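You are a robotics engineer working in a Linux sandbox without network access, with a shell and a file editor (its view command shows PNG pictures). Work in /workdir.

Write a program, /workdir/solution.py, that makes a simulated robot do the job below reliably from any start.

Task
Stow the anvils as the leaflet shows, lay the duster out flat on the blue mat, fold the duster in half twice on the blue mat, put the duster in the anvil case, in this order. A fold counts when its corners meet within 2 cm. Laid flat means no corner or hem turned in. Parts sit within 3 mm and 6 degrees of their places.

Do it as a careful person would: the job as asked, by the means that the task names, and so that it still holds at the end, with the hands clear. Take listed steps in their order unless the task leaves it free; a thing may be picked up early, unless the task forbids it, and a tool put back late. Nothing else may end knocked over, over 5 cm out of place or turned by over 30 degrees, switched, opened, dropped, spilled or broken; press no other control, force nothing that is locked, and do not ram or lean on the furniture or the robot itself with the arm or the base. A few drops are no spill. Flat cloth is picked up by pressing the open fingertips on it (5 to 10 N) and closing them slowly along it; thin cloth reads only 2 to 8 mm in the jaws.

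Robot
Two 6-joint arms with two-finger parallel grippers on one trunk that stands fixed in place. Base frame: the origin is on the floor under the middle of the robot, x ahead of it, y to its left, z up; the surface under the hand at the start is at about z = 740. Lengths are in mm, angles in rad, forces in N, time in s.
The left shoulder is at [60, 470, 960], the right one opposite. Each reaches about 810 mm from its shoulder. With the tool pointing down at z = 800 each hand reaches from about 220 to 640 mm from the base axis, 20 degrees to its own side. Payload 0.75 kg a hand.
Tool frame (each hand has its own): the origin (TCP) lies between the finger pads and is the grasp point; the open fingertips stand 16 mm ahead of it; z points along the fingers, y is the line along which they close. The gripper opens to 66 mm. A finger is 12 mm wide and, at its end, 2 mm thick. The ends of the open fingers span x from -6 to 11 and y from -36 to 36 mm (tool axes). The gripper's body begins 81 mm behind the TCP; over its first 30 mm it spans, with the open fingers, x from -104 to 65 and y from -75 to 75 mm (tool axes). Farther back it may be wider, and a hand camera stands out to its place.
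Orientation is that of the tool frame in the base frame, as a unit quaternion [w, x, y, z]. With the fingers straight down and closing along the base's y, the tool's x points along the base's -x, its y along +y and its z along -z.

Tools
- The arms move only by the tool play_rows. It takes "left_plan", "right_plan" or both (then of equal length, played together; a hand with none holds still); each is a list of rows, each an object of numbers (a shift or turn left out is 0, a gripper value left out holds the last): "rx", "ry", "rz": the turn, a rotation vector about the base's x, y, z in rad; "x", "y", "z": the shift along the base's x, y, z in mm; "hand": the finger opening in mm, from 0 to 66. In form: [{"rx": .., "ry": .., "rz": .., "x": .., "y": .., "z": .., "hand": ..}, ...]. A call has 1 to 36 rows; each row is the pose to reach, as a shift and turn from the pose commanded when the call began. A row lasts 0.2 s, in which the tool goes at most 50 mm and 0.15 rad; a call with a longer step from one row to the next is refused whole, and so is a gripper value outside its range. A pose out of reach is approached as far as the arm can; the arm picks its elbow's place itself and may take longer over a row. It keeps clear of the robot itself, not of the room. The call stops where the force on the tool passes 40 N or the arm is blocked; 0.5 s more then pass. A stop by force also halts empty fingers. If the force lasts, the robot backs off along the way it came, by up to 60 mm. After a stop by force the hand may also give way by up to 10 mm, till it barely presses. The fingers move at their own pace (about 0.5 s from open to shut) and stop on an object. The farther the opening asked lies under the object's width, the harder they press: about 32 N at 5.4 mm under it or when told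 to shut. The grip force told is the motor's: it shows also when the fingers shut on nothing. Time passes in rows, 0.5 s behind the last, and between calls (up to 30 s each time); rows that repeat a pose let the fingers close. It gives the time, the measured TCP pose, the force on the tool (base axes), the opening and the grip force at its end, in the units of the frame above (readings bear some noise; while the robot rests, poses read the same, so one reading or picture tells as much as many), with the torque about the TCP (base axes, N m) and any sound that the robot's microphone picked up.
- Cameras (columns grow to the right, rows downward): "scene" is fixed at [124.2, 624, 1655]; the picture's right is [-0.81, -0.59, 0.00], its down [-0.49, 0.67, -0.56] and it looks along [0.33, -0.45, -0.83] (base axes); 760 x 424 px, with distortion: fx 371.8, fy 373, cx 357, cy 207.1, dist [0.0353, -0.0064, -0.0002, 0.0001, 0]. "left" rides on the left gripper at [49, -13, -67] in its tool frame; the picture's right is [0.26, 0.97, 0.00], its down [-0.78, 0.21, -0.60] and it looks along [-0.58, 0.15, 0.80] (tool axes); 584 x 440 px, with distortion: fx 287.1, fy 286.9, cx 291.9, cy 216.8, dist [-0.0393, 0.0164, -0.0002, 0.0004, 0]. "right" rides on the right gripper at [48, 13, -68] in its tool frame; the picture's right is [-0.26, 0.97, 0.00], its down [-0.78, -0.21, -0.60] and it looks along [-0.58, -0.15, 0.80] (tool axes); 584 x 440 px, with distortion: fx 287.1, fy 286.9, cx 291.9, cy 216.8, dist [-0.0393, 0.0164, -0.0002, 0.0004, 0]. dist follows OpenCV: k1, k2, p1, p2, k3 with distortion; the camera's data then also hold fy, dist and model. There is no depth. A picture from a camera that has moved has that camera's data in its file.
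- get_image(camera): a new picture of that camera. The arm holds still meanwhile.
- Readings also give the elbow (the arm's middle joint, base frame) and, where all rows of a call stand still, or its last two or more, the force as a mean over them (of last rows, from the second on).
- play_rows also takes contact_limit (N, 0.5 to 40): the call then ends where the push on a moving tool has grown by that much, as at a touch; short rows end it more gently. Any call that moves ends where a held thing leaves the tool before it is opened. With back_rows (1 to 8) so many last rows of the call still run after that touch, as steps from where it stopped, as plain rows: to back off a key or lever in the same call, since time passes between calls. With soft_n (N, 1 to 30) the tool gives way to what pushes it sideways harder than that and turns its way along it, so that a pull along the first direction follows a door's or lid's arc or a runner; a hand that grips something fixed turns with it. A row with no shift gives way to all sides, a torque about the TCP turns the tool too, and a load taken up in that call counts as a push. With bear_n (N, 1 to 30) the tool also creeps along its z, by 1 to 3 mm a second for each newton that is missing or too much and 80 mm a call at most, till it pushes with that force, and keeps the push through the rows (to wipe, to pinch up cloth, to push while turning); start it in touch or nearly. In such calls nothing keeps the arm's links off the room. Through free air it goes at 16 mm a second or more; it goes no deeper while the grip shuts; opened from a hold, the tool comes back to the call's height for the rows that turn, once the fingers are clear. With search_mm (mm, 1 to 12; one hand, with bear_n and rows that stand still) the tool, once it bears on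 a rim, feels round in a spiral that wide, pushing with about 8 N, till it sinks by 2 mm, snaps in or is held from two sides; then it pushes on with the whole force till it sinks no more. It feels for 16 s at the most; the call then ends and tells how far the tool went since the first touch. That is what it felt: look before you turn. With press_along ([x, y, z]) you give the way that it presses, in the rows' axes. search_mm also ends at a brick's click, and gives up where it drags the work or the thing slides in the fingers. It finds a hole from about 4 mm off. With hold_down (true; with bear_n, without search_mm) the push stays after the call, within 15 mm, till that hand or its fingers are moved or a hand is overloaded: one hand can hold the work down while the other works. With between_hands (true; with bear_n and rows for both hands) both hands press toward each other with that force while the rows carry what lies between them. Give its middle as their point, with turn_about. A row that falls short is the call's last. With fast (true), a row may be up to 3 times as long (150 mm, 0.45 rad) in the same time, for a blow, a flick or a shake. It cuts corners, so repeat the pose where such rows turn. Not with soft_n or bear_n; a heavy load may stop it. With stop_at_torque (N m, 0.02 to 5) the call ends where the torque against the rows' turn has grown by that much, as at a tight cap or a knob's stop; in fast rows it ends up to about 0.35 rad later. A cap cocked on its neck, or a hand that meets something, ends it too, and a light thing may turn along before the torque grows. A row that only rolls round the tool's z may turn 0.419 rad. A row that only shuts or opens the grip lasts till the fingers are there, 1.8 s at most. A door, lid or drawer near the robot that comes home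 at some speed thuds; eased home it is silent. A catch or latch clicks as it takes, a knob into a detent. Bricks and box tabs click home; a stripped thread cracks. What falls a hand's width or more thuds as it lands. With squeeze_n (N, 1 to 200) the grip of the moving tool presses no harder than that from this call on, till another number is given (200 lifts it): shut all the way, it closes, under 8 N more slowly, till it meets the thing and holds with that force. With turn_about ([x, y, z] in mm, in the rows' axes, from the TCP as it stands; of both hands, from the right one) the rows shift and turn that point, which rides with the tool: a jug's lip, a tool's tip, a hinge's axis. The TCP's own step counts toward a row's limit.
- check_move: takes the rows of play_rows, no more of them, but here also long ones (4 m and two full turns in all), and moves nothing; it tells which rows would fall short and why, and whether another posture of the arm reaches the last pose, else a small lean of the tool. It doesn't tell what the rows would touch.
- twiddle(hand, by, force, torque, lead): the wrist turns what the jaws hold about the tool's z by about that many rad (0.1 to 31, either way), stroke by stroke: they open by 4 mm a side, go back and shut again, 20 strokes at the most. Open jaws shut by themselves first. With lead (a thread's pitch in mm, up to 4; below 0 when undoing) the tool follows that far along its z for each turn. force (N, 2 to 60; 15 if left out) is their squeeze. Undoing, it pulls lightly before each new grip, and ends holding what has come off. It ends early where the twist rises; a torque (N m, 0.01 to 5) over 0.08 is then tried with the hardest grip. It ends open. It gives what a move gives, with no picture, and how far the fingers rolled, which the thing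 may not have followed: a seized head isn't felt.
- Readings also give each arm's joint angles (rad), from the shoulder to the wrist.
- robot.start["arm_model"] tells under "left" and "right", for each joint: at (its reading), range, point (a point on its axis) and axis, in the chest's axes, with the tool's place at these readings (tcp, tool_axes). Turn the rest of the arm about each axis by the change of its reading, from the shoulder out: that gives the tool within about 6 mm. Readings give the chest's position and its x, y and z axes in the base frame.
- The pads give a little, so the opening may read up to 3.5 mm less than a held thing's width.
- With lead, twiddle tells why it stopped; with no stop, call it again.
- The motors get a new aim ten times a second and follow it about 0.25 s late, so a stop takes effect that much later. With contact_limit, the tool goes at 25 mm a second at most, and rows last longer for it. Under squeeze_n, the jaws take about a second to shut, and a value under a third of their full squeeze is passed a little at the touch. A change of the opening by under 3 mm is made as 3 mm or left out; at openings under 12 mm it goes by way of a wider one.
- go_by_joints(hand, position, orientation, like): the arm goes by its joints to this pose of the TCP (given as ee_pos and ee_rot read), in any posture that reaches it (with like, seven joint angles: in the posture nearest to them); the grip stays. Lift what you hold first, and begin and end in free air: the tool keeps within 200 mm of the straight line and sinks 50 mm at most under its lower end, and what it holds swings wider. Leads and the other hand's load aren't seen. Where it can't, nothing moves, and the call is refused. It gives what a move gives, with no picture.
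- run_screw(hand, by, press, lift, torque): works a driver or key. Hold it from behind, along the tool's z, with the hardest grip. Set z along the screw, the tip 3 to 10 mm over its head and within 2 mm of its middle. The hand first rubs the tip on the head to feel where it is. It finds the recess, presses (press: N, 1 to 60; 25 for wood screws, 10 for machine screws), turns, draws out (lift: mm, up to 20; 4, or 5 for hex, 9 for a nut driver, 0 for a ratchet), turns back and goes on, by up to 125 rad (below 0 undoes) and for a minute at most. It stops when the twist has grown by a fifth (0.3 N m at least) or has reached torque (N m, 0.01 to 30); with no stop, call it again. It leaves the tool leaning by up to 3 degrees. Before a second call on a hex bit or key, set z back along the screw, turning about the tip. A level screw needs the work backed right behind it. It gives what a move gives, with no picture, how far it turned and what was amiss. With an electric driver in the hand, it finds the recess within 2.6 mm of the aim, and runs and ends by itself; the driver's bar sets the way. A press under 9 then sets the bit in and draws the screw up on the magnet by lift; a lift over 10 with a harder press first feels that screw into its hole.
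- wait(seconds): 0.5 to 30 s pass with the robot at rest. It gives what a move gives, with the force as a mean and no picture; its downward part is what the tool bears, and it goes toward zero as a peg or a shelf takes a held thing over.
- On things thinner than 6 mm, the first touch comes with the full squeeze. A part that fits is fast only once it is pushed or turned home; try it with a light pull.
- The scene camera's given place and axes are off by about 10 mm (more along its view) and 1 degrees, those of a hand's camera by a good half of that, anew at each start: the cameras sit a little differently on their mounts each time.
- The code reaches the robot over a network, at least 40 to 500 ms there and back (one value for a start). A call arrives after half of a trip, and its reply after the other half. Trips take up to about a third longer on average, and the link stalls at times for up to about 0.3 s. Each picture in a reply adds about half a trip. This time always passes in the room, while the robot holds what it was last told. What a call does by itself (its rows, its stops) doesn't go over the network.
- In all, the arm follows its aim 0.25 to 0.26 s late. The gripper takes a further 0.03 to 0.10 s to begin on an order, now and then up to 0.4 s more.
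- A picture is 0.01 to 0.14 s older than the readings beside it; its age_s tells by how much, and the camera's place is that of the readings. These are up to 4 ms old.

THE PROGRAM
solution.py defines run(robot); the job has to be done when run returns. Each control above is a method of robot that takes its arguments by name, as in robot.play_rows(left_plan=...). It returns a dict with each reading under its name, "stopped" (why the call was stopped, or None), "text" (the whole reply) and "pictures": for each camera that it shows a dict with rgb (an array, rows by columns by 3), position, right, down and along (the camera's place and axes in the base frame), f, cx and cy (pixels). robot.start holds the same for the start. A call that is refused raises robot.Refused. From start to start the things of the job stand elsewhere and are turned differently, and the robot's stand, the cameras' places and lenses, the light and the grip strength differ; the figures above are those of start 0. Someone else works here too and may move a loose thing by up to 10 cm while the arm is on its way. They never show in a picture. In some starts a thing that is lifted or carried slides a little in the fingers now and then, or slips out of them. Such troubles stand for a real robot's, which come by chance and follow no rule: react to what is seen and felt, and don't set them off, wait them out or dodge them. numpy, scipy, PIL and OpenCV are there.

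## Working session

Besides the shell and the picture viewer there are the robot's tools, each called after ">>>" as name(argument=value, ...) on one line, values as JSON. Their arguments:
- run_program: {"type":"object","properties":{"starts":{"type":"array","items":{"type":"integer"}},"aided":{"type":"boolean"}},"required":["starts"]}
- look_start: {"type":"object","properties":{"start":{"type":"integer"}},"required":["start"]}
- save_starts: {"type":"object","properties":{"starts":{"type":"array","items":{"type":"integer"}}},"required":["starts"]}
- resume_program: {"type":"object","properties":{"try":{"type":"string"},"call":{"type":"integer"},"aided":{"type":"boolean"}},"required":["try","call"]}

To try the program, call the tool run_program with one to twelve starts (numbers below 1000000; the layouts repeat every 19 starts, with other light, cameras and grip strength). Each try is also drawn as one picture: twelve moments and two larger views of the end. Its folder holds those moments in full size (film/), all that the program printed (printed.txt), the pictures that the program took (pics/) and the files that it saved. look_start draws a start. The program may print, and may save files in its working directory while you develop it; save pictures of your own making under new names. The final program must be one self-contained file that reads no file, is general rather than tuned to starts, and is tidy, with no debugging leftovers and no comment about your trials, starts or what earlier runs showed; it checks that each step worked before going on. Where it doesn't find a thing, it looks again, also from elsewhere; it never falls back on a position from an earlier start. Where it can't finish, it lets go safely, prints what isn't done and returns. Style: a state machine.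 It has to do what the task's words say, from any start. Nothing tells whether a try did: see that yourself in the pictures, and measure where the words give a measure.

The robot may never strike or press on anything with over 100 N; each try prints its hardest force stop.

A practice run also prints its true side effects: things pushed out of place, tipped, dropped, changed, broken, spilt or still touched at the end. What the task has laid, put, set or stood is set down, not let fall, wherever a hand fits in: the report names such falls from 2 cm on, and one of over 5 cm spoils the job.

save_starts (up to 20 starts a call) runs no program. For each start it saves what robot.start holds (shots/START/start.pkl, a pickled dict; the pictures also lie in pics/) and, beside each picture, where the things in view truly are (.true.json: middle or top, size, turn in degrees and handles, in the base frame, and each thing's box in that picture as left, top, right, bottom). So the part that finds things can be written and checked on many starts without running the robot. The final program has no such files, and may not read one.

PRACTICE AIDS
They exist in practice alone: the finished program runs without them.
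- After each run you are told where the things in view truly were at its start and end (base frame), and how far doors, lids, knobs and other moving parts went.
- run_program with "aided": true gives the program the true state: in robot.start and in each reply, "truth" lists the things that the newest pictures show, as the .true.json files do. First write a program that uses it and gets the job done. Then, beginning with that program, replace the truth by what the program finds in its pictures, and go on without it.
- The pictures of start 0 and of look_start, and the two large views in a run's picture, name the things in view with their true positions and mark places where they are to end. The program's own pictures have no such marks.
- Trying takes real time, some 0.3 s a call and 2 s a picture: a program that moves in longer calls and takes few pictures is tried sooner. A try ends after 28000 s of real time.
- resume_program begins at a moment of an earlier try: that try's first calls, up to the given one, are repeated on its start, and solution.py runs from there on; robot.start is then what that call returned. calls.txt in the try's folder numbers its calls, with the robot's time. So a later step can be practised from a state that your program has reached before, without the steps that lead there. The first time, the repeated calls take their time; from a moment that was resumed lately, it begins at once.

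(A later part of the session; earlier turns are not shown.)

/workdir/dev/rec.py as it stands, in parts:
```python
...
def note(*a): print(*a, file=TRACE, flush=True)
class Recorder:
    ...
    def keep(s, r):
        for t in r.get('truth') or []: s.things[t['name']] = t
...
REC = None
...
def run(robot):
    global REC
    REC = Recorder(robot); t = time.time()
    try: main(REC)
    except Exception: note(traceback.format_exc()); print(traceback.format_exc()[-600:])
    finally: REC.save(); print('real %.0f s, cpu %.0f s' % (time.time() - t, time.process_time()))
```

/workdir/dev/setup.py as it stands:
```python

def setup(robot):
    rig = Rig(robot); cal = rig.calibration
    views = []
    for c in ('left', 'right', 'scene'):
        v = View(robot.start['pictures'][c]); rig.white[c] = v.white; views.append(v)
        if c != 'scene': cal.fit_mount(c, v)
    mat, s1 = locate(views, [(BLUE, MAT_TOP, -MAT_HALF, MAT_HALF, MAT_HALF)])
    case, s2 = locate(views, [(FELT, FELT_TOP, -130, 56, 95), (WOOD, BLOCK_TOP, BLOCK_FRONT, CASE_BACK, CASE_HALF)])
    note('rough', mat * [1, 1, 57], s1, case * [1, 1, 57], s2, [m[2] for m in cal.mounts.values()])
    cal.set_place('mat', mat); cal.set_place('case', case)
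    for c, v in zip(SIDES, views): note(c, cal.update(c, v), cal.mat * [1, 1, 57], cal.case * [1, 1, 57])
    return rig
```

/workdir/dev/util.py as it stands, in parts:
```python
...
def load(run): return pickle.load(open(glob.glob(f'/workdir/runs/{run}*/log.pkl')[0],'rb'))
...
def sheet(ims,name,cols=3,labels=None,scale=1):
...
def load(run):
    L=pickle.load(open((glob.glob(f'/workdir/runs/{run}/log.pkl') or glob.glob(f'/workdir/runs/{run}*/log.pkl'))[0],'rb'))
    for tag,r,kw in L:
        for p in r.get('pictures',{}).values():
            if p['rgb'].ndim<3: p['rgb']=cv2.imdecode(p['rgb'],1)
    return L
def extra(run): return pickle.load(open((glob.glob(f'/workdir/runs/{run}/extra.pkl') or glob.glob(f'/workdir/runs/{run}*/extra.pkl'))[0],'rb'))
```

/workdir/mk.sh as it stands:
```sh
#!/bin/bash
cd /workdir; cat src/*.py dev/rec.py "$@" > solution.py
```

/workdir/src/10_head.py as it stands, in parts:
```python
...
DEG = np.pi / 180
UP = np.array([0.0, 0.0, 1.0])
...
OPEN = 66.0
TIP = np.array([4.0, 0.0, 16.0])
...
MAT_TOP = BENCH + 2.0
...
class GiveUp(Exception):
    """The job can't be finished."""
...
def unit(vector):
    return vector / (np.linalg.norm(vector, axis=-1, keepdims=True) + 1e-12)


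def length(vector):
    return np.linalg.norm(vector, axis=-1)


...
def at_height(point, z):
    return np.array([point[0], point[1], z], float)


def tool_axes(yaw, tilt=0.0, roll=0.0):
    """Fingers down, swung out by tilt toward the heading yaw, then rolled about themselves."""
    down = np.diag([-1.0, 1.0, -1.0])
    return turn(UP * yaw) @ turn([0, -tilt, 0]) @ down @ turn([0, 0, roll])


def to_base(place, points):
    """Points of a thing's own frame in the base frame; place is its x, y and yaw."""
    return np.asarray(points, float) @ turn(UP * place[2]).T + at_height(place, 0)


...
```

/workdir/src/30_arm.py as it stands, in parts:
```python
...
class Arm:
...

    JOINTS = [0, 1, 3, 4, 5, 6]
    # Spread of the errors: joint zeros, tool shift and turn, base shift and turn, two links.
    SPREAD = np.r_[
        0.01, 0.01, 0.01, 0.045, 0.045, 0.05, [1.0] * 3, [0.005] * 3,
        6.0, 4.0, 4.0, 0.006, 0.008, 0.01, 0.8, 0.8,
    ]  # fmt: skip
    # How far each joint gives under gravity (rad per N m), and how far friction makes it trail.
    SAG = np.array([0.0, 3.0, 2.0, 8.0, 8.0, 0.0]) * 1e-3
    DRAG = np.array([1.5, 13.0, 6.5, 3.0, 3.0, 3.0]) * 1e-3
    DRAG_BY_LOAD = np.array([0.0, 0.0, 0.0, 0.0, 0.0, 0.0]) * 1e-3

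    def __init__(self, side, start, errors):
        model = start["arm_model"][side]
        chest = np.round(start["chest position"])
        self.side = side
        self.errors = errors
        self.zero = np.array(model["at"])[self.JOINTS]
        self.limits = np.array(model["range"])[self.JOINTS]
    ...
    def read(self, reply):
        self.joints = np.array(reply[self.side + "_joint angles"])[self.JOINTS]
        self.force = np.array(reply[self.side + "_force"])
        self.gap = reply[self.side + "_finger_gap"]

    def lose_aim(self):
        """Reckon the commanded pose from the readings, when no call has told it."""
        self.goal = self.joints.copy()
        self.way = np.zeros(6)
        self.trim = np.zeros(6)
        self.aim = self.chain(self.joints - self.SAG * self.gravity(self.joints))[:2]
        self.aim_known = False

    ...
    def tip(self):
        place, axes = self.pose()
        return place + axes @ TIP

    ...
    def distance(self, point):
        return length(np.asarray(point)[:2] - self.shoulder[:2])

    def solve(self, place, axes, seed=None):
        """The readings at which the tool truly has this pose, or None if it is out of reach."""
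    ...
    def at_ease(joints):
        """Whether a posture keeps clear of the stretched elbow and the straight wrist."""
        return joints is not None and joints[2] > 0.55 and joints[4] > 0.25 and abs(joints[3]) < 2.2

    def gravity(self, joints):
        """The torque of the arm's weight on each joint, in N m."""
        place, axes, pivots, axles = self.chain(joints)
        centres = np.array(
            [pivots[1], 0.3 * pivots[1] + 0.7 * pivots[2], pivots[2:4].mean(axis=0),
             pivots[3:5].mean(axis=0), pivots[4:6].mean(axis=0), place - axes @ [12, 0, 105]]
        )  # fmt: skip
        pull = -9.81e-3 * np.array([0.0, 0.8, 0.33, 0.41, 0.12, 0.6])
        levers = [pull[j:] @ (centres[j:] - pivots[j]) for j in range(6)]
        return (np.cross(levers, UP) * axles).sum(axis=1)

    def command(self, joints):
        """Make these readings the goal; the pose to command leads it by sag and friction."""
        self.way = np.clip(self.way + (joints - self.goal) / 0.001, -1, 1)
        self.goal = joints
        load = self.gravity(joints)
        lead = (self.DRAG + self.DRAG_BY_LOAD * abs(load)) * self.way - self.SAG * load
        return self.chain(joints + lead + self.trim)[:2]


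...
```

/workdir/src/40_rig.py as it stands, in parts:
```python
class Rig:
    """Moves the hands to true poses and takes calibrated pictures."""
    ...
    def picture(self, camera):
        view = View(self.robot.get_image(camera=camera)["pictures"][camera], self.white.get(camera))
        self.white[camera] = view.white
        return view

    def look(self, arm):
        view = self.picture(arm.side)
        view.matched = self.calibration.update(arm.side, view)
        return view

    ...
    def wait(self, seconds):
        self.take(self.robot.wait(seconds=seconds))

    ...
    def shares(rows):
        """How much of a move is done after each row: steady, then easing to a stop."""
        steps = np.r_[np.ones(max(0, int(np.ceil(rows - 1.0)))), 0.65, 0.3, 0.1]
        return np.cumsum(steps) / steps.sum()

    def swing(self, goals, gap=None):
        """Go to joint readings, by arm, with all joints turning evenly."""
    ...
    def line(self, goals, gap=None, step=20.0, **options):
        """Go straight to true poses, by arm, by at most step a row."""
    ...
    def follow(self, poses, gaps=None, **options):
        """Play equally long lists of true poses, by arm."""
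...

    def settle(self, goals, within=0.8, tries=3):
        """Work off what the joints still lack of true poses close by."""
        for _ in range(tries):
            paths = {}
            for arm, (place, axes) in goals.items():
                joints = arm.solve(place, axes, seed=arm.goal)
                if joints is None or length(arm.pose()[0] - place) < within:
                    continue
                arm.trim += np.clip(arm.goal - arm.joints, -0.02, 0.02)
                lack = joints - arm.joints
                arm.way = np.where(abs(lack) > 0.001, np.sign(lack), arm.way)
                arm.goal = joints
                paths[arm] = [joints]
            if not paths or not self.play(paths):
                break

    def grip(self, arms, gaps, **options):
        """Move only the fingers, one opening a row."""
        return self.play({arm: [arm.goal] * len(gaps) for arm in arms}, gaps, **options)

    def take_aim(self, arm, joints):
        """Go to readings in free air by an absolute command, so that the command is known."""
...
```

```bash
cd /workdir; cat runs/006_start3/trace.txt | cut -c1-200; python3 -c "
import sys; sys.path.insert(0,'dev')
from util import *
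np.set_printoptions(suppress=True,linewidth=220,precision=2)
for run in('006_start3','006_start6'):
  D=extra(run)['data']
  for h in('left','right'):
    d=[x for x in D if x[0]==h]; dq,way,g,e=[np.array([x[k] for x in d]) for k in(1,2,3,4)]
    for j in range(6):
        X=np.c_[way[:,j],way[:,j]*abs(g[:,j])*(j==1),g[:,j]*(j in(1,3,4)),np.ones(len(d))]; th=np.linalg.lstsq(X,e[:,j]*1000,rcond=None)[0]
        print(run,h,j,th,(e[:,j]*1000-X@th).std().round(1),end=' | ' if j%2==0 else '\n')
"; sed -n 5,25p runs/006_start3/calls.txt | tr '\n' ' '
```

```text
rough [480.  76.   0.] 1.4842948913574219 [528. 394.   0.] 1.3386451857195425 [np.float64(0.640625), np.float64(0.984375)]
left 237 [479.9  70.1  -0.5] [521.5 391.5  -0.2]
right 100 [480.2  69.6  -1.4] [521.  390.7  -1. ]
aim [-2.3  1.3 -4.1 -0.6  3.1 -0.8] 1.8 306
aim [-0.8 -3.   1.   0.3 -1.3 -4.1] 4.2 6
left 300 swing [ 0.3 -0.7 -0.2] 260 [478.9  73.3  -0.2] [520.6 393.8  -0.2]
     [-0.2 -1.2  0.5] [-0.6  0.4  1.2] [ 0.1  1.2 -2.1] [-0.4  0.3  0.7] [ 0.4 -2.9  1.7 -0.9 -5.6 -1.9]
     [ 0.6  0.5 -1.3] [-0.7 -0.7  2.2] [-0.9 -0.4 -2. ] [ 0.6 -0.1  2.1] [-3.7 -0.8 -3.7  0.4  4.3 -7.5]
left 420 swing [-0.2 -1.2 -0.3] 112 [479.1  73.3  -0.1] [520.5 393.7  -0.1]
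     [-0.7 -2.   0.4] [0.9 0.4 0. ] [-0.2  0.4 -0.5] [ 0.1  2.3 -0.2] [-1.2 -0.2 -0.4 -3.5  4.5 -1.1]
     [1.4 0.5 1. ] [-0.3  0.7  0.1] [-0.8  1.1 -1.4] [ 0.2 -1.8  1.4] [ 4.5  2.7 -5.5  1.3  3.9  1.8]
left 540 swing [-2.  -0.4  1.8] 81 [478.4  74.2  -0.1] [519.4 394.6  -0.1]
     [1.1 0.8 0.7] [-0.4 -0.4 -1.3] [-0.6 -0.9  0.8] [ 0.3 -0.6  1. ] [-1.3 -0.1  0.1  2.7  1.7 -2.6]
     [-0.1 -1.1 -0.8] [-0.6 -1.1  0.5] [0.2 1.8 0.3] [2.  0.  2.5] [ 0.5  0.6 -0.8 -6.4  0.7  3.8]
left 620 swing [ 1.7 -0.8  3.7] 37 [478.   74.2  -0.1] [519.5 394.5  -0.1]
     [ 0.3  0.3 -1. ] [-0.4  0.   0.6] [-0.7  0.6 -0.9] [1.2 0.4 1.8] [ 1.3  1.2 -5.2 -3.9  1.   2.6]
     [ 0.3 -1.2  2.7] [ 0.7 -0.3  2.6] [-1.  -0.2 -1.7] [ 1.2  1.1 -0.3] [-0.5  5.   1.1 -8.   2.2  8.2]
left 700 swing [0.9 0.4 3.9] 0 [478.   74.2  -0.1] [519.5 394.5  -0.1]
     [ 0.2  1.3 -3.6] [0.3 1.5 0.1] [-1.  -2.3  1.1] [-1.1 -1.6  0.5] [ 0.6 -1.7 -3.  -2.6  1.3  2.6]
     [-0.7 -1.   3.4] [-0. -1.  2.] [-0.3  1.4 -2.7] [1.1 1.4 0.3] [-0.9  8.5 -9.1 -3.2  4.8  0.3]
right 300 swing [-0.4 -1.1 -1.4] 183 [479.3  74.9   0. ] [519.8 395.3   0. ]
     [ 0.1 -0.6 -1.3] [-0.1  0.1  2.1] [-0.1 -0.4 -1.4] [-0.9  1.   1.6] [-0.5 -0.3 -2.   3.5  0.1  3.4]
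     [-1.7  0.2  0.7] [ 0.8 -0.5 -1. ] [1.1 0.5 1.9] [-1.5 -0.4 -2.1] [ 1.3  5.5 -0.4 -2.1  0.7  3.4]
right 420 swing [-0.2  1.6  0.5] 197 [478.8  74.5  -0. ] [519.6 395.    0. ]
     [-0.6  0.4  0.5] [ 0.5 -0.2  0.2] [-0.8 -0.8 -1.3] [0.7 0.5 1.4] [-1.   1.9 -5.3  1.4  3.5 -0.5]
     [0.3 0.2 1.2] [-0.1 -0.2 -0.9] [-0.1  0.3  0.4] [-0.1 -1.   0.2] [-1.   0.9  0.7  1.3  0.1  1.2]
right 540 swing [0.4 0.6 2.6] 159 [478.6  74.3  -0. ] [519.5 394.8   0. ]
     [-0.5 -0.6 -1.2] [0.1 0.4 1.2] [-0.   0.3  1.6] [-0.3  1.3  0.8] [-1.2  3.5 -0.6  1.9 -1.6 -0.8]
     [-0.3  1.   1.9] [-1.1 -0.5 -0.4] [ 1.  -0.2 -0. ] [ 1.1 -0.7 -1.7] [ 0.2  2.4  0.7 -3.5 -2.8  5. ]
right 620 swing [-0.   1.5  3.2] 171 [478.8  74.3   0. ] [519.5 394.8   0. ]
     [-1.5  0.4 -1.3] [ 0.7 -0.1  1.9] [0.2 0.6 1.1] [-0.5 -0.5 -0.4] [-1.7  3.6 -1.9 -1.6  2.4 -0.6]
     [-0.1  0.5  2.4] [-0.6  0.7  0.7] [0.4 0.7 1.4] [-0.3 -1.1 -2.1] [-2.   6.5  0.3 -4.2  2.9  3.3]
right 700 swing [ 1.6 -0.3  4.6] 194 [478.6  73.9  -0. ] [519.4 394.4   0. ]
     [-0.3  1.5  4.4] [-0.7 -0.6 -1.1] [2.4 0.7 2. ] [-2.2 -0.8 -4.9] [-1.6  4.9  3.1 10.   6.1 -7.2]
     [-0.2  0.1 -2.4] [-0.1 -1.1 -1.4] [0.3 0.1 2.4] [0.5 0.5 0.9] [ 0.3 -0.7 -1.9  5.1 -0.  -7.9]
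006_start3 left 0 [-2.57  0.    0.   -0.01] 1.6 | 006_start3 left 1 [10.07 -1.66 -0.35  1.85] 2.1
006_start3 left 2 [-1.15  0.    0.   -0.16] 3.4 | 006_start3 left 3 [ 0.02  0.   46.27 -1.5 ] 4.0
006_start3 left 4 [-0.07 -0.    1.37 -0.25] 3.4 | 006_start3 left 5 [-1.12  0.    0.   -0.8 ] 5.3
006_start3 right 0 [-1.08  0.    0.    0.54] 1.7 | 006_start3 right 1 [10.43 -1.75 -0.2  -0.55] 1.5
006_start3 right 2 [-1.41  0.    0.    2.31] 2.8 | 006_start3 right 3 [ 0.14 -0.   36.23  1.65] 3.4
006_start3 right 4 [-0.68  0.   -7.93 -0.1 ] 3.3 | 006_start3 right 5 [-0.36  0.    0.   -0.29] 4.0
006_start6 left 0 [-1.32  0.    0.   -0.26] 1.6 | 006_start6 left 1 [10.6  -1.64 -0.45  1.07] 1.9
006_start6 left 2 [-1.38  0.    0.    2.8 ] 3.2 | 006_start6 left 3 [ 0.73 -0.   17.08 -1.33] 3.8
006_start6 left 4 [-1.54 -0.   -6.49  0.27] 3.6 | 006_start6 left 5 [0.08 0.   0.   0.09] 4.1
006_start6 right 0 [-1.55  0.    0.    0.61] 1.3 | 006_start6 right 1 [10.19 -1.64 -0.35  0.32] 2.2
006_start6 right 2 [-2.28  0.    0.    2.58] 3.5 | 006_start6 right 3 [ 0.34 -0.   21.68  0.36] 3.3
006_start6 right 4 [-0.5  -0.    2.94 -2.05] 4.0 | 006_start6 right 5 [-0.07  0.    0.    1.18] 4.4
5 7.0 s play_rows 6 7.2 s get_image 7 8.9 s play_rows 8 10.4 s play_rows 9 11.9 s play_rows 10 13.4 s play_rows 11 15.3 s play_rows 12 17.6 s play_rows 13 19.5 s play_rows 14 21.1 s play_rows 15 22.8 s play_rows 16 23.7 s play_rows 17 24.6 s play_rows 18 25.5 s play_rows 19 27.2 s play_rows 20 28.1 s play_rows 21 29.1 s play_rows 22 30.0 s play_rows 23 31.9 s play_rows 24 32.1 s get_image 25 33.8 s play_rows 
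```

```bash
cd /workdir; python3 - <<'E'
s=open('src/30_arm.py').read()
s=s.replace("[0.0, 3.0, 2.0, 8.0, 8.0, 0.0]","[0.0, 2.75, 2.5, 25.0, 8.0, 0.0]").replace("[1.5, 13.0, 6.5, 3.0, 3.0, 3.0]","[3.0, 2.7, 8.0, 3.0, 3.5, 3.0]").replace("[0.0, 0.0, 0.0, 0.0, 0.0, 0.0]","[0.0, 1.67, 0.0, 0.0, 0.0, 0.0]")
s=s.replace("""        load = self.gravity(joints)
        lead""","""        load = self.gravity(joints, self.press)
        lead""")
s=s.replace('''    def gravity(self, joints):
        """The torque of the arm's weight on each joint, in N m."""''','''    def gravity(self, joints, support=0.0):
        """The torque on each joint, in N m, of the arm's weight and a support under the tips."""''')
s=s.replace("""        return (np.cross(levers, UP)""","""        levers += 1e-3 * support * (place + axes @ TIP - pivots)
        return (np.cross(levers, UP)""").replace("levers = [pull[j:] @ (centres[j:] - pivots[j]) for j in range(6)]","levers = np.array([pull[j:] @ (centres[j:] - pivots[j]) for j in range(6)])")
s=s.replace("""        self.trim = np.zeros(6)
        self.aim =""","""        self.trim = np.zeros(6)
        self.press = 0.0
        self.aim =""")
open('src/30_arm.py','w').write(s)
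s=open('src/40_rig.py').read()
s=s.replace("within=0.8, tries=3","within=1.5, tries=2").replace("arm.trim += np.clip(","arm.trim += 0.6 * np.clip(")
open('src/40_rig.py','w').write(s)
E
cat > dev/cl.py <<'E'

import os
def begin(robot, resume=None):
    """dev: fresh start or resume from a saved calibration"""
    global rig, cal, L, R, TM
    if resume:
        rig = Rig(type('X', (), {'start': resume['start']})); rig.robot = robot; cal = rig.calibration
        cal.state[:] = resume['state']; cal.spread = resume['spread']; cal.mounts = resume['mounts']; rig.white = resume['white']; cal.empty_holes = resume['holes']
        rig.wait(0.5)
        for s, d in resume['arms'].items():
            for k, v in d.items(): setattr(rig.arms[s], k, v)
        robot.keep(resume['start']); robot.keep(robot.last)
        L, R = rig.arms['left'], rig.arms['right']
    else:
        rig = setup(robot); cal = rig.calibration
        L, R = rig.arms['left'], rig.arms['right']
        for arm in (L, R):
            rig.take_aim(arm, arm.solve(np.array([330, cal.mat[1] * 0.5 + 230 * np.sign(arm.shoulder[1]), 1100.]), tool_axes(-0.4 * np.sign(arm.shoulder[1]), -0.2))); rig.look(arm)
        for arm in (L, R):
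            home = arm.goal; sg = np.sign(arm.shoulder[1])
            p = np.array([540, cal.mat[1] * 0.6 + 100 * sg, 900.])
            rig.swing({arm: arm.solve(p, tool_axes(0.1 * sg, 0.5))}); rig.look(arm)
            rig.swing({arm: home})
    TM = np.array([*robot.things['blue mat']['top'][:2], 0])
def mine(p): return to_base(cal.mat, np.array(p, float) - TM)
def duster(tag=''):
    t = REC.things['duster']; C = mine(t['own_corners'])
    note('[%d]' % REC.n(), tag, 'duster', C.round().astype(int).tolist(), t['top_z'], t['lies_open'], 'gaps', L.gap, R.gap, {k: v for k, v in t.items() if k not in ('name', 'centre', 'own_corners', 'top_z', 'lies_open', 'box', 'corners')})
    return C
def tip_pose(point, axes): return np.asarray(point, float) + UP * 5 * abs(axes[2, 0]) - axes @ TIP, axes
def least_tilt(arm, point, yaw):
    for tilt in np.arange(0, 61, 3) * DEG:
        q = arm.solve(*tip_pose(point, tool_axes(yaw, tilt)))
        if arm.at_ease(q) and q[2] > 0.65: return tilt
    raise GiveUp(f'reach {arm.side} {point} {yaw}')
def park(arms):
    rig.swing({a: a.solve(np.array([300, cal.mat[1] * 0.5 + 260 * np.sign(a.shoulder[1]), 1050.]), tool_axes(-0.85 * np.sign(a.shoulder[1]), -0.05)) for a in arms}, gap=OPEN)
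def shots(tag):
    park((L, R)); rig.look(L); rig.look(R); return duster(tag)
def pinch(H, opening=36, press=6):
    """H: arm -> [point, yaw, tilt]"""
    P = lambda z: {a: tip_pose(at_height(p, MAT_TOP + z), tool_axes(y, t)) for a, (p, y, t) in H.items()}
    rig.swing({a: a.solve(*g) for a, g in P(60).items()}, gap=opening)
    rig.line(P(8))
    for a in H: a.press = press
    rig.line(P(-1), step=5)
    for a in H: note('   press', a.side, a.tip(), H[a][0], np.degrees(H[a][1:]), a.force)
    rig.grip(H, list(np.arange(opening - 5, 3, -5)) + [0, 0])
    for a in H: a.press = 0; note('   shut', a.side, a.tip(), a.gap, a.force)
def carry(H, *stages, step=20):
    poses = {a: [] for a in H}
    pts = {a: np.array([np.r_[h[a][0], h[a][1], h[a][2]] for h in (H,) + stages]) for a in H}
    d = np.max([np.maximum(length(np.diff(p[:, :3], axis=0)) / step, length(np.diff(p[:, 3:], axis=0)) / 0.09) for p in pts.values()], axis=0)
    s = np.r_[0, np.cumsum(d)]
    for t in rig.shares(s[-1]) * s[-1]:
        for a in H:
            x = np.array([np.interp(t, s, pts[a][:, k]) for k in range(5)]); poses[a].append(tip_pose(x[:3], tool_axes(*x[3:])))
    rig.follow(poses)
    return stages[-1]
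def moved(H, d): return {a: [p + np.array(d, float), y, t] for a, (p, y, t) in H.items()}
def release(H, opening=30, away=(0, 0, 60)):
    rig.grip(H, [10, 20, opening])
    carry(H, moved(H, away))
def inset(C, i, d): return at_height(C[i] + unit(unit((C[i - 1] - C[i]) * [1, 1, 0]) + unit((C[(i + 1) % 4] - C[i]) * [1, 1, 0])) * d, MAT_TOP)
def hold(a, p, yaw): return [np.array(p, float), yaw, least_tilt(a, p, yaw)]
E
cat > dev/e5.py <<'E'
def main(robot):
    begin(robot); C = shots('start')
    if L.distance(C[3]) > 690:
        g = inset(C, 3, 22); yaw = 45 * DEG
        H = {R: hold(R, g, yaw)}; pinch(H); rig.picture('right')
        x = np.clip(g[0], 350, 430); e = np.array([x, 470 - np.sqrt(690**2 - (x - 60)**2), MAT_TOP + 10])
        H = carry(H, moved(H, (0, 0, 15)), {R: hold(R, e, yaw)}); duster('dragged')
        release(H); C = shots('released')
    a, d = inset(C, 3, 22), inset(C, 0, 22)
    H = {L: hold(L, a, -55 * DEG), R: hold(R, d, 45 * DEG)}; pinch(H); rig.picture('left'); rig.picture('right')
    w = min(length(a - d), 250) / 2; yc = np.clip(0, cal.mat[1] - 45, cal.mat[1] + 45)
    def both(x, z): return {L: hold(L, (x, yc + w, z), -45 * DEG), R: hold(R, (x, yc - w, z), 45 * DEG)}
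    H = carry(H, moved(H, (0, 30, 50)), both(400, 1040), both(600, 1030)); duster('hang'); rig.picture('scene'); rig.picture('left')
    H = carry(H, both(585, 970), both(480, 860), both(380, 780), both(315, 748)); duster('laid'); rig.picture('left')
    release(H); shots('released'); rig.picture('scene')
E
./mk.sh dev/setup.py dev/cl.py dev/e5.py; cat > show.py <<'E'
import sys; sys.path.insert(0,'/workdir/dev')
from util import *
# show.py scale cols run[:from[:to[:cam]]] ...
ims=[];lab=[]
for a in sys.argv[3:]:
    a=a.split(':'); L=load(a[0])
    if len(a)>1 and ',' in a[1]: sel=[int(x) for x in a[1].split(',') if x]
    else: sel=range(int(a[1]) if len(a)>1 else 1,min(len(L),int(a[2])+1 if len(a)>2 else 9999))
    for n in sel:
        for c,p in L[n][1].get('pictures',{}).items():
            if len(a)>3 and c!=a[3]: continue
            im=p['rgb']
            if c=='scene':
                X=np.array([450,0,800])-p['position']; u=p['cx']+p['f']*(X@p['right'])/(X@p['along']); v=p['cy']+p['f']*(X@p['down'])/(X@p['along']); s=p['f']/(X@p['along'])*1.6
                im=cv2.warpAffine(im,np.array([[s,0,u-292*s],[0,s,v-220*s]]),(584,440),flags=cv2.WARP_INVERSE_MAP|cv2.INTER_CUBIC)
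            ims.append(im); lab.append(f"{a[0].split('start')[-1]}:{n}{c[0]}")
sheet(ims,'/workdir/tmp/a.png',int(sys.argv[2]),lab,float(sys.argv[1]))
E
```

```text
(no output)
```

>>> run_program(starts=[8,13,12], aided=true)

```text
start 8: the program ran to its end; ended at 4 s after 4 calls; force stops 0; side effects: none; picture: runs/007_start8/film.png
truly, at the start (base frame, mm): flat anvil middle [300.0, 152.0, 760.0], turned -82.0 degrees; vee anvil middle [372.0, 379.0, 763.0], turned -30.0 degrees; ball anvil middle [335.0, 251.0, 765.0], turned 136.0 degrees; spot anvil middle [295.0, 94.0, 767.0], turned 74.0 degrees; duster middle [537.0, -457.0, 738.0], its own corners [[441.0, -576.0, 667.0], [709.0, -558.0, 742.0], [630.0, -286.0, 743.0], [361.0, -370.0, 741.0]], 96% lying open; blue mat top [485.0, -125.0, 742.0], turned -90.0 degrees; anvil case top [488.0, 195.0, 748.0], turned -90.0 degrees; anvil case middle [525.0, 195.0, 760.0], turned -90.0 degrees
truly, at the end (base frame, mm): flat anvil middle [300.0, 152.0, 760.0], turned -82.0 degrees; vee anvil middle [372.0, 379.0, 763.0], turned -30.0 degrees; ball anvil middle [335.0, 251.0, 765.0], turned 136.0 degrees; spot anvil middle [295.0, 94.0, 767.0], turned 74.0 degrees; duster middle [537.0, -457.0, 738.0], its own corners [[441.0, -576.0, 667.0], [709.0, -558.0, 742.0], [630.0, -286.0, 743.0], [361.0, -370.0, 741.0]], 96% lying open; blue mat top [485.0, -125.0, 742.0], turned -90.0 degrees; anvil case top [488.0, 195.0, 748.0], turned -90.0 degrees; anvil case middle [525.0, 195.0, 760.0], turned -90.0 degrees
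arm: arm.solve(p, tool_axes(0.1 * sg, 0.5))}); rig.look(arm)
    ~~~~~~~~~^^^^^^^^^^^^^^^^^^^^^^^^^^^^^^^^^^^^^^^^^^^^^^^
  File "solution.py", line 644, in swing
    poses = [arm.pose(between) for between in np.linspace(arm.goal, joints, 9)]
                                              ~~~~~~~~~~~^^^^^^^^^^^^^^^^^^^^^
    delta = np.subtract(stop, start, dtype=type(dt))
TypeError: unsupported operand type(s) for -: 'NoneType' and 'float'

real 7 s, cpu 1 s

start 13: the program ran to its end; ended at 90 s after 41 calls; force stops 0; side effects: none; picture: runs/007_start13/film.png
truly, at the start (base frame, mm): flat anvil middle [312.0, 223.0, 760.0], turned -93.0 degrees; vee anvil middle [310.0, 330.0, 763.0], turned 54.0 degrees; ball anvil middle [324.0, 406.0, 765.0], turned -50.0 degrees; spot anvil middle [292.0, 152.0, 767.0], turned -79.0 degrees; duster middle [540.0, -427.0, 734.0], its own corners [[354.0, -520.0, 733.0], [618.0, -519.0, 637.0], [718.0, -351.0, 741.0], [452.0, -257.0, 745.0]], 88% lying open; blue mat top [485.0, -75.0, 742.0], turned -90.0 degrees; anvil case top [488.0, 245.0, 748.0], turned -90.0 degrees; anvil case middle [525.0, 245.0, 760.0], turned -90.0 degrees
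truly, at the end (base frame, mm): flat anvil middle [312.0, 223.0, 760.0], turned -93.0 degrees; vee anvil middle [310.0, 330.0, 763.0], turned 54.0 degrees; ball anvil middle [324.0, 406.0, 765.0], turned -50.0 degrees; spot anvil middle [292.0, 152.0, 767.0], turned -79.0 degrees; duster middle [496.0, -133.0, 755.0], its own corners [[305.0, -155.0, 745.0], [558.0, -118.0, 752.0], [528.0, -198.0, 744.0], [553.0, -87.0, 743.0]], 29% lying open; blue mat top [485.0, -75.0, 742.0], turned -90.0 degrees; anvil case top [488.0, 245.0, 748.0], turned -90.0 degrees; anvil case middle [525.0, 245.0, 760.0], turned -90.0 degrees
real 193 s, cpu 2 s

start 12: the program ran to its end; ended at 4 s after 4 calls; force stops 0; side effects: none; picture: runs/007_start12/film.png
truly, at the start (base frame, mm): flat anvil middle [311.0, 203.0, 760.0], turned -113.0 degrees; vee anvil middle [361.0, 377.0, 763.0], turned -47.0 degrees; ball anvil middle [484.0, 415.0, 765.0], turned 87.0 degrees; spot anvil middle [315.0, 99.0, 767.0], turned -71.0 degrees; duster middle [481.0, -409.0, 741.0], its own corners [[334.0, -554.0, 741.0], [616.0, -556.0, 742.0], [623.0, -273.0, 743.0], [341.0, -270.0, 743.0]], 100% lying open; blue mat top [485.0, -125.0, 742.0], turned -90.0 degrees; anvil case top [488.0, 195.0, 748.0], turned -90.0 degrees; anvil case middle [525.0, 195.0, 760.0], turned -90.0 degrees
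truly, at the end (base frame, mm): flat anvil middle [311.0, 203.0, 760.0], turned -113.0 degrees; vee anvil middle [361.0, 377.0, 763.0], turned -47.0 degrees; ball anvil middle [484.0, 415.0, 765.0], turned 87.0 degrees; spot anvil middle [315.0, 99.0, 767.0], turned -71.0 degrees; duster middle [481.0, -409.0, 741.0], its own corners [[334.0, -554.0, 741.0], [616.0, -556.0, 742.0], [623.0, -273.0, 743.0], [341.0, -270.0, 743.0]], 100% lying open; blue mat top [485.0, -125.0, 742.0], turned -90.0 degrees; anvil case top [488.0, 195.0, 748.0], turned -90.0 degrees; anvil case middle [525.0, 195.0, 760.0], turned -90.0 degrees
arm: arm.solve(p, tool_axes(0.1 * sg, 0.5))}); rig.look(arm)
    ~~~~~~~~~^^^^^^^^^^^^^^^^^^^^^^^^^^^^^^^^^^^^^^^^^^^^^^^
  File "solution.py", line 644, in swing
    poses = [arm.pose(between) for between in np.linspace(arm.goal, joints, 9)]
                                              ~~~~~~~~~~~^^^^^^^^^^^^^^^^^^^^^
    delta = np.subtract(stop, start, dtype=type(dt))
TypeError: unsupported operand type(s) for -: 'NoneType' and 'float'

real 6 s, cpu 1 s
```

```bash
cd /workdir && ls . src dev runs && cat src/10_head.py src/20_view.py
```

```text
.:
dev
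mk.sh
pics
runs
shots
show.py
solution.py
src
start0
tmp

dev:
base0.py
cl.py
e1.py
e2.py
e3.py
e4.py
e5.py
kin.py
rec.py
setup.py
util.py

runs:
002_start0
003_start18
004_start1
004_start13
004_start8
006_start3
006_start6
007_start12
007_start13
007_start8

src:
10_head.py
20_view.py
30_arm.py
40_rig.py
"""Stow four anvils in their case, lay the duster flat, fold it twice and put it in the case.

The job is a state machine (class Job). Under it lie:
  View         one picture of a hand camera, with its colours sorted into classes
  Arm          kinematics of one arm, with its errors, sag and friction
  Calibration  a Kalman filter for the arms' errors and the places of mat and case
  Rig          moving and looking
Lengths are in mm, angles in rad, forces in N; places are in the base frame.
"""

import cv2
import numpy as np
from scipy import ndimage
from scipy.spatial.transform import Rotation

SIDES = ("left", "right")
DEG = np.pi / 180
UP = np.array([0.0, 0.0, 1.0])

# The gripper, in its tool frame.
OPEN = 66.0
TIP = np.array([4.0, 0.0, 16.0])

# The bench and the things on it. The case's own x runs from its front wall to its holes.
BENCH = 740.0
MAT_HALF = 200.0
MAT_TOP = BENCH + 2.0
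CASE_BACK, CASE_HALF = 138.0, 104.0
CASE_WALL = 8.0
BLOCK_FRONT = 58.0
BLOCK_TOP = BENCH + 40.0
WALL_TOP = BENCH + 36.0
FELT_TOP = BENCH + 8.0
HOLE_X, HOLE_RADIUS = 100.0, 9.8
HOLE_Y = {"flat": 75.0, "vee": 22.0, "ball": -28.0, "spot": -76.0}

# Colour classes of a picture, as bits.
PALE, BLUE, WOOD, FELT, YELLOW, DARK, LIT = 1, 2, 4, 8, 16, 32, 64


class GiveUp(Exception):
    """The job can't be finished."""


# ---------------------------------------------------------------- geometry


def turn(vector):
    """The rotation matrix of a rotation vector."""
    return cv2.Rodrigues(np.asarray(vector, float))[0]


def turn_of(matrix):
    """The rotation vector of a rotation matrix."""
    return Rotation.from_matrix(matrix).as_rotvec()


def unit(vector):
    return vector / (np.linalg.norm(vector, axis=-1, keepdims=True) + 1e-12)


def length(vector):
    return np.linalg.norm(vector, axis=-1)


def heading(vector):
    return float(np.arctan2(vector[1], vector[0]))


def toward(angle):
    return np.array([np.cos(angle), np.sin(angle), 0.0])


def wrap(angle, period=2 * np.pi):
    return (angle + period / 2) % period - period / 2


def at_height(point, z):
    return np.array([point[0], point[1], z], float)


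def tool_axes(yaw, tilt=0.0, roll=0.0):
    """Fingers down, swung out by tilt toward the heading yaw, then rolled about themselves."""
    down = np.diag([-1.0, 1.0, -1.0])
    return turn(UP * yaw) @ turn([0, -tilt, 0]) @ down @ turn([0, 0, roll])


def to_base(place, points):
    """Points of a thing's own frame in the base frame; place is its x, y and yaw."""
    return np.asarray(points, float) @ turn(UP * place[2]).T + at_height(place, 0)


def to_own(place, points):
    return (np.asarray(points, float) - at_height(place, 0)) @ turn(UP * place[2])


# ---------------------------------------------------------------- pictures


def sample(image, pixels, mode=cv2.INTER_LINEAR):
    """An image's values at a two-dimensional array of pixels."""
    pixels = np.clip(pixels, -999, 2999).astype(np.float32)
    return cv2.remap(image, pixels[..., 0], pixels[..., 1], mode)


def weights(misses, spread):
    """Least-squares weights that fade for outliers and allow for neighbours that err alike."""
    return 0.25 / spread**2 / (1 + (misses / (1.8 * spread)) ** 2) ** 2


class Edges:
    """Points on a model's edges, with the colour classes on their left and right."""

    def __init__(self):
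        self.points = np.zeros((0, 3))
        self.ways = np.zeros((0, 3))
        self.inner = np.zeros(0, np.uint8)
        self.outer = np.zeros(0, np.uint8)

    def add(self, points, ways, inner, outer):
        self.points = np.vstack([self.points, points])
        self.ways = np.vstack([self.ways, np.broadcast_to(ways, points.shape)])
        self.inner = np.r_[self.inner, np.full(len(points), inner, np.uint8)]
        self.outer = np.r_[self.outer, np.full(len(points), outer, np.uint8)]

    def add_line(self, start, end, inner, outer, step=8.0, margin=4.0):
        start, end = np.asarray(start, float), np.asarray(end, float)
        way = unit(end - start)
        count = int(length(end - start) / step)
        self.add(np.linspace(start + way * margin, end - way * margin, count), way, inner, outer)


class View:
    """An undistorted picture, its colours taken relative to the bench top's, and its camera."""

    def __init__(self, picture, white=None):
        self.focal = np.array([picture["f"], picture.get("fy", picture["f"])])
        self.centre = np.array([picture["cx"], picture["cy"]])
        self.size = np.array(picture["rgb"].shape[1::-1])
        lens = np.vstack([np.c_[np.diag(self.focal), self.centre], [0, 0, 1]])
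        maps = cv2.initUndistortRectifyMap(
            lens, np.array(picture.get("dist", np.zeros(5))), None, lens, self.size, cv2.CV_32FC1
        )
        rgb = cv2.remap(picture["rgb"], *maps, cv2.INTER_LINEAR, borderMode=cv2.BORDER_REPLICATE)
        self.place = np.array(picture["position"], float)
        self.axes = turn(turn_of(np.c_[picture["right"], picture["down"], picture["along"]]))
        self.pixels = np.dstack(np.meshgrid(*map(np.arange, self.size))).astype(float)
        self.fingers = np.zeros(rgb.shape[:2], bool)
        self.tool = None

        sharp = rgb.astype(np.float32) + 4
        soft = cv2.GaussianBlur(sharp, (0, 0), 1.0)
        self.white = self.bench_colour(soft) if white is None else white
        self.colour = sharp / self.white
        soft /= self.white
        self.red = red = np.log(soft[..., 0] / soft[..., 1])
        self.blue = blue = np.log(soft[..., 2] / soft[..., 1])
        self.light = light = soft.max(axis=2)
        self.classes = np.zeros(light.shape, np.uint8)
        for bit, mask in (
            (PALE, (abs(red) < 0.1) & (abs(blue) < 0.16) & (light > 0.45)),
            (BLUE, (red < -0.2) & (blue > 0.26) & (light > 0.35)),
            (WOOD, (red > 0.14) & (blue < -0.12) & (blue > -2.2 * red) & (light > 0.15)),
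            (FELT, (red < -0.11) & (blue < 0.15) & (blue > -0.25) & (light > 0.15) & (light < 0.8)),
            (YELLOW, (blue < -0.3) & (blue < -2.4 * red) & (red > -0.1) & (light > 0.35)),
            (DARK, light < 0.36),
            (LIT, light >= 0.36),
        ):
            self.classes[mask] |= bit

    def bench_colour(self, rgb):
        """The colour of the palest large surface where the bench is."""
        ground = self.ground(self.pixels, BENCH)
        near = (length(ground - at_height(self.place, BENCH)) < 450) & (ground[..., 0] < 700)
        colours = rgb[near] if near.sum() > 5000 else rgb.reshape(-1, 3)
        paleness = colours.min(axis=1)
        return np.median(colours[paleness > 0.8 * np.percentile(paleness, 97)], axis=0)

    def has(self, bits):
        return (self.classes & bits) > 0

    def project(self, points):
        own = (np.asarray(points, float) - self.place) @ self.axes
        pixels = own[..., :2] / np.maximum(own[..., 2:], 1.0) * self.focal + self.centre
        return np.where(own[..., 2:] > 15, pixels, -999.0)

    def ground(self, pixels, z):
        """Where the rays through pixels meet the level z."""
        flat = (np.asarray(pixels, float) - self.centre) / self.focal
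        rays = flat @ self.axes[:, :2].T + self.axes[:, 2]
        return self.place + rays * (z - self.place[2]) / np.minimum(rays[..., 2:], -1e-3)

    def shows(self, pixels, margin=4):
        """Which pixels lie in the picture and off the fingers."""
        inside = ((pixels > margin) & (pixels < self.size - 1 - margin)).all(axis=-1)
        column, row = np.moveaxis(np.clip(pixels, 0, self.size - 1).round().astype(int), -1, 0)
        return inside & ~self.fingers[row, column]

    def slopes(self, points, normals):
        """How far each point's pixel goes along its normal for a shift of the point."""
        own = (points - self.place) @ self.axes
        scaled = normals * self.focal / own[:, 2:]
        return np.c_[scaled, -(scaled * own[:, :2]).sum(axis=1) / own[:, 2]] @ self.axes.T

    def find(self, edges, reach):
        """Seek the edges across their way: which were found, their pixels and their normals."""
        pixels = self.project(edges.points)
        along = unit(self.project(edges.points + edges.ways) - pixels)
        normals = np.c_[-along[:, 1], along[:, 0]]
        steps = np.arange(-reach - 4, reach + 5)
        lines = pixels[:, None] + normals[:, None] * steps[:, None]
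        classes = sample(self.classes, lines, cv2.INTER_NEAREST)
        colours = sample(self.colour, lines)

        def beside(values, by):
            return values[:, 4 + by : len(steps) - 4 + by]

        inner = beside(classes, -3) & edges.inner[:, None] > 0
        if reach <= 8:
            shade = beside(colours, -3)[..., 0] < 0.62 * beside(colours, 3)[..., 0]
            inner |= (edges.inner == 0)[:, None] & shade
        outer = classes & edges.outer[:, None] > 0
        change = unit(beside(colours, 3) - beside(colours, -3))
        steepness = ((beside(colours, 1) - beside(colours, -1)) * change).sum(axis=2)
        fits = inner & beside(outer, 3) & beside(outer, 4) & self.shows(beside(lines, 0))
        steepness[~fits] = 0
        best = steepness.argmax(axis=1)
        each = np.arange(len(best))
        window = colours[each[:, None], best[:, None] + np.arange(1, 8)]
        rise = np.maximum(np.diff((window * change[each, best][:, None]).sum(axis=2)), 0) ** 2
        shift = best - reach + rise @ np.arange(-2.5, 3) / (rise.sum(axis=1) + 1e-9)
        found = steepness[each, best] > 0.02
        return found, (pixels + normals * shift[:, None])[found], normals[found]

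    def misses(self, points, pixels, normals):
        """Misses of found edges, their slopes by the points and by the camera's shift and turn."""
        slopes = self.slopes(points, normals)
        misses = ((pixels - self.project(points)) * normals).sum(axis=1)
        return misses, slopes, -np.c_[slopes, np.cross(points - self.place, slopes)]


def finger_edges(gap):
    """The outline of the fingers as their camera sees it, in the tool frame."""
    edges = Edges()
    for sign in (-1, 1):
        for line in (
            [(-17.0, 4.25, -30.0), (-1.0, 0.0, 16.0)],
            [(-1.0, 0.0, 16.0), (9.0, 0.0, 15.9)],
            [(8.8, 2.0, 16.0), (16.3, 16.9, -20.0)],
        ):
            ends = ((np.array(line) + [0, gap / 2, 0]) * [1, sign, 1])[::-sign]
            edges.add_line(*ends, DARK, LIT, step=1.5, margin=2.0)
    return edges


def finger_mask(view, gap):
    """The pixels that the fingers hide."""
    corners = np.array(
        [(-1, 0, 16), (9, 0, 16), (9, 2, 16), (-1, 2, 16), (-38, 10, -90), (19.5, 23, -35),
         (19.5, 4.7, -35), (-38, 45, -90), (12, 45, -60)], float
    )  # fmt: skip
    place, axes = view.tool
    mask = np.zeros(view.light.shape, np.uint8)
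    for sign in (-1, 1):
        pixels = view.project(((corners + [0, gap / 2, 0]) * [1, sign, 1]) @ axes.T + place)
        pixels = pixels[pixels[:, 0] != -999]
        cv2.fillConvexPoly(mask, cv2.convexHull(pixels.round().astype(np.int32)), 1)
    return cv2.dilate(mask, np.ones((9, 9), np.uint8)) > 0


def sides_of(front, back, half):
    corners = [(front, -half), (back, -half), (back, half), (front, half)]
    return list(zip(corners, corners[1:] + corners[:1]))


def faces(side, eye):
    """Whether a rectangle's side turns its outside to the eye."""
    (x0, y0), (x1, y1) = side
    return (y1 - y0) * (eye[0] - x0) > (x1 - x0) * (eye[1] - y0)


def mat_edges(eye):
    """The mat's outline as seen from the eye, both in the mat's frame."""
    edges = Edges()
    for side in sides_of(-MAT_HALF, MAT_HALF, MAT_HALF):
        z = BENCH if faces(side, eye) else MAT_TOP
        edges.add_line((*side[0], z), (*side[1], z), BLUE, PALE)
    return edges


def case_edges(eye, holes):
    """The outlines of the case, its felt and its empty holes, in the case's frame."""
    edges = Edges()
    tray = sides_of(-CASE_BACK, BLOCK_FRONT, CASE_HALF)
    block = sides_of(BLOCK_FRONT, CASE_BACK, CASE_HALF)
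    for sides, top in ((tray[:1] + tray[2:], WALL_TOP), (block[:3], BLOCK_TOP)):
        for side in sides:
            z = BENCH if faces(side, eye) else top
            edges.add_line((*side[0], z), (*side[1], z), WOOD, PALE | BLUE)
    rim = sides_of(CASE_WALL - CASE_BACK, BLOCK_FRONT, CASE_HALF - CASE_WALL)
    felt = sides_of(CASE_WALL - CASE_BACK + 1.3, BLOCK_FRONT - 2.4, CASE_HALF - CASE_WALL - 1.2)
    for side, low, top in zip(rim, felt, (WALL_TOP, BLOCK_TOP, WALL_TOP, WALL_TOP)):
        side, z = (side, top) if faces(side, eye) else (low, FELT_TOP)
        edges.add_line((*side[0], z), (*side[1], z), FELT, WOOD)
    ring = np.array([toward(angle) for angle in np.arange(20) * np.pi / 10])
    for name in holes:
        centre = (HOLE_X, HOLE_Y[name], BLOCK_TOP - 1)
        edges.add(centre + ring * HOLE_RADIUS, np.cross(UP, ring), 0, WOOD)
    return edges


def locate(views, parts):
    """The rough x, y and yaw of a thing made of coloured boxes, and how well it matches.

    Each part is a colour class, a height and the box's front, back and half width.
    """
    cell = 6.0
    grid = np.dstack(np.meshgrid(np.arange(-600, 600, cell), np.arange(-600, 600, cell), [0.0]))
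    best = (0.0, None)
    for yaw in np.arange(-30, 31, 5) * DEG:
        ground = to_base((450, 100, yaw), grid)
        score = (ground[..., 0] > 300) * (1 - 0.15 * abs(yaw))
        for bit, z, front, back, half in parts:
            votes = np.zeros(grid.shape[:2], np.float32)
            for view in views:
                seen = sample(view.classes, view.project(ground + UP * z), cv2.INTER_NEAREST)
                votes += 1.0 * (seen & bit > 0) - 1.0 * (seen & ((PALE | BLUE | WOOD) & ~bit) > 0)
            box = (round((back - front) / cell), round(2 * half / cell))
            votes = np.roll(cv2.blur(votes, box), -round((front + back) / 2 / cell), axis=1)
            score *= np.maximum(votes, 0) ** (1 / len(parts))
        if score.max() > best[0]:
            best = (score.max(), np.r_[ground.reshape(-1, 3)[score.argmax(), :2], yaw])
    return best[1], best[0]
```

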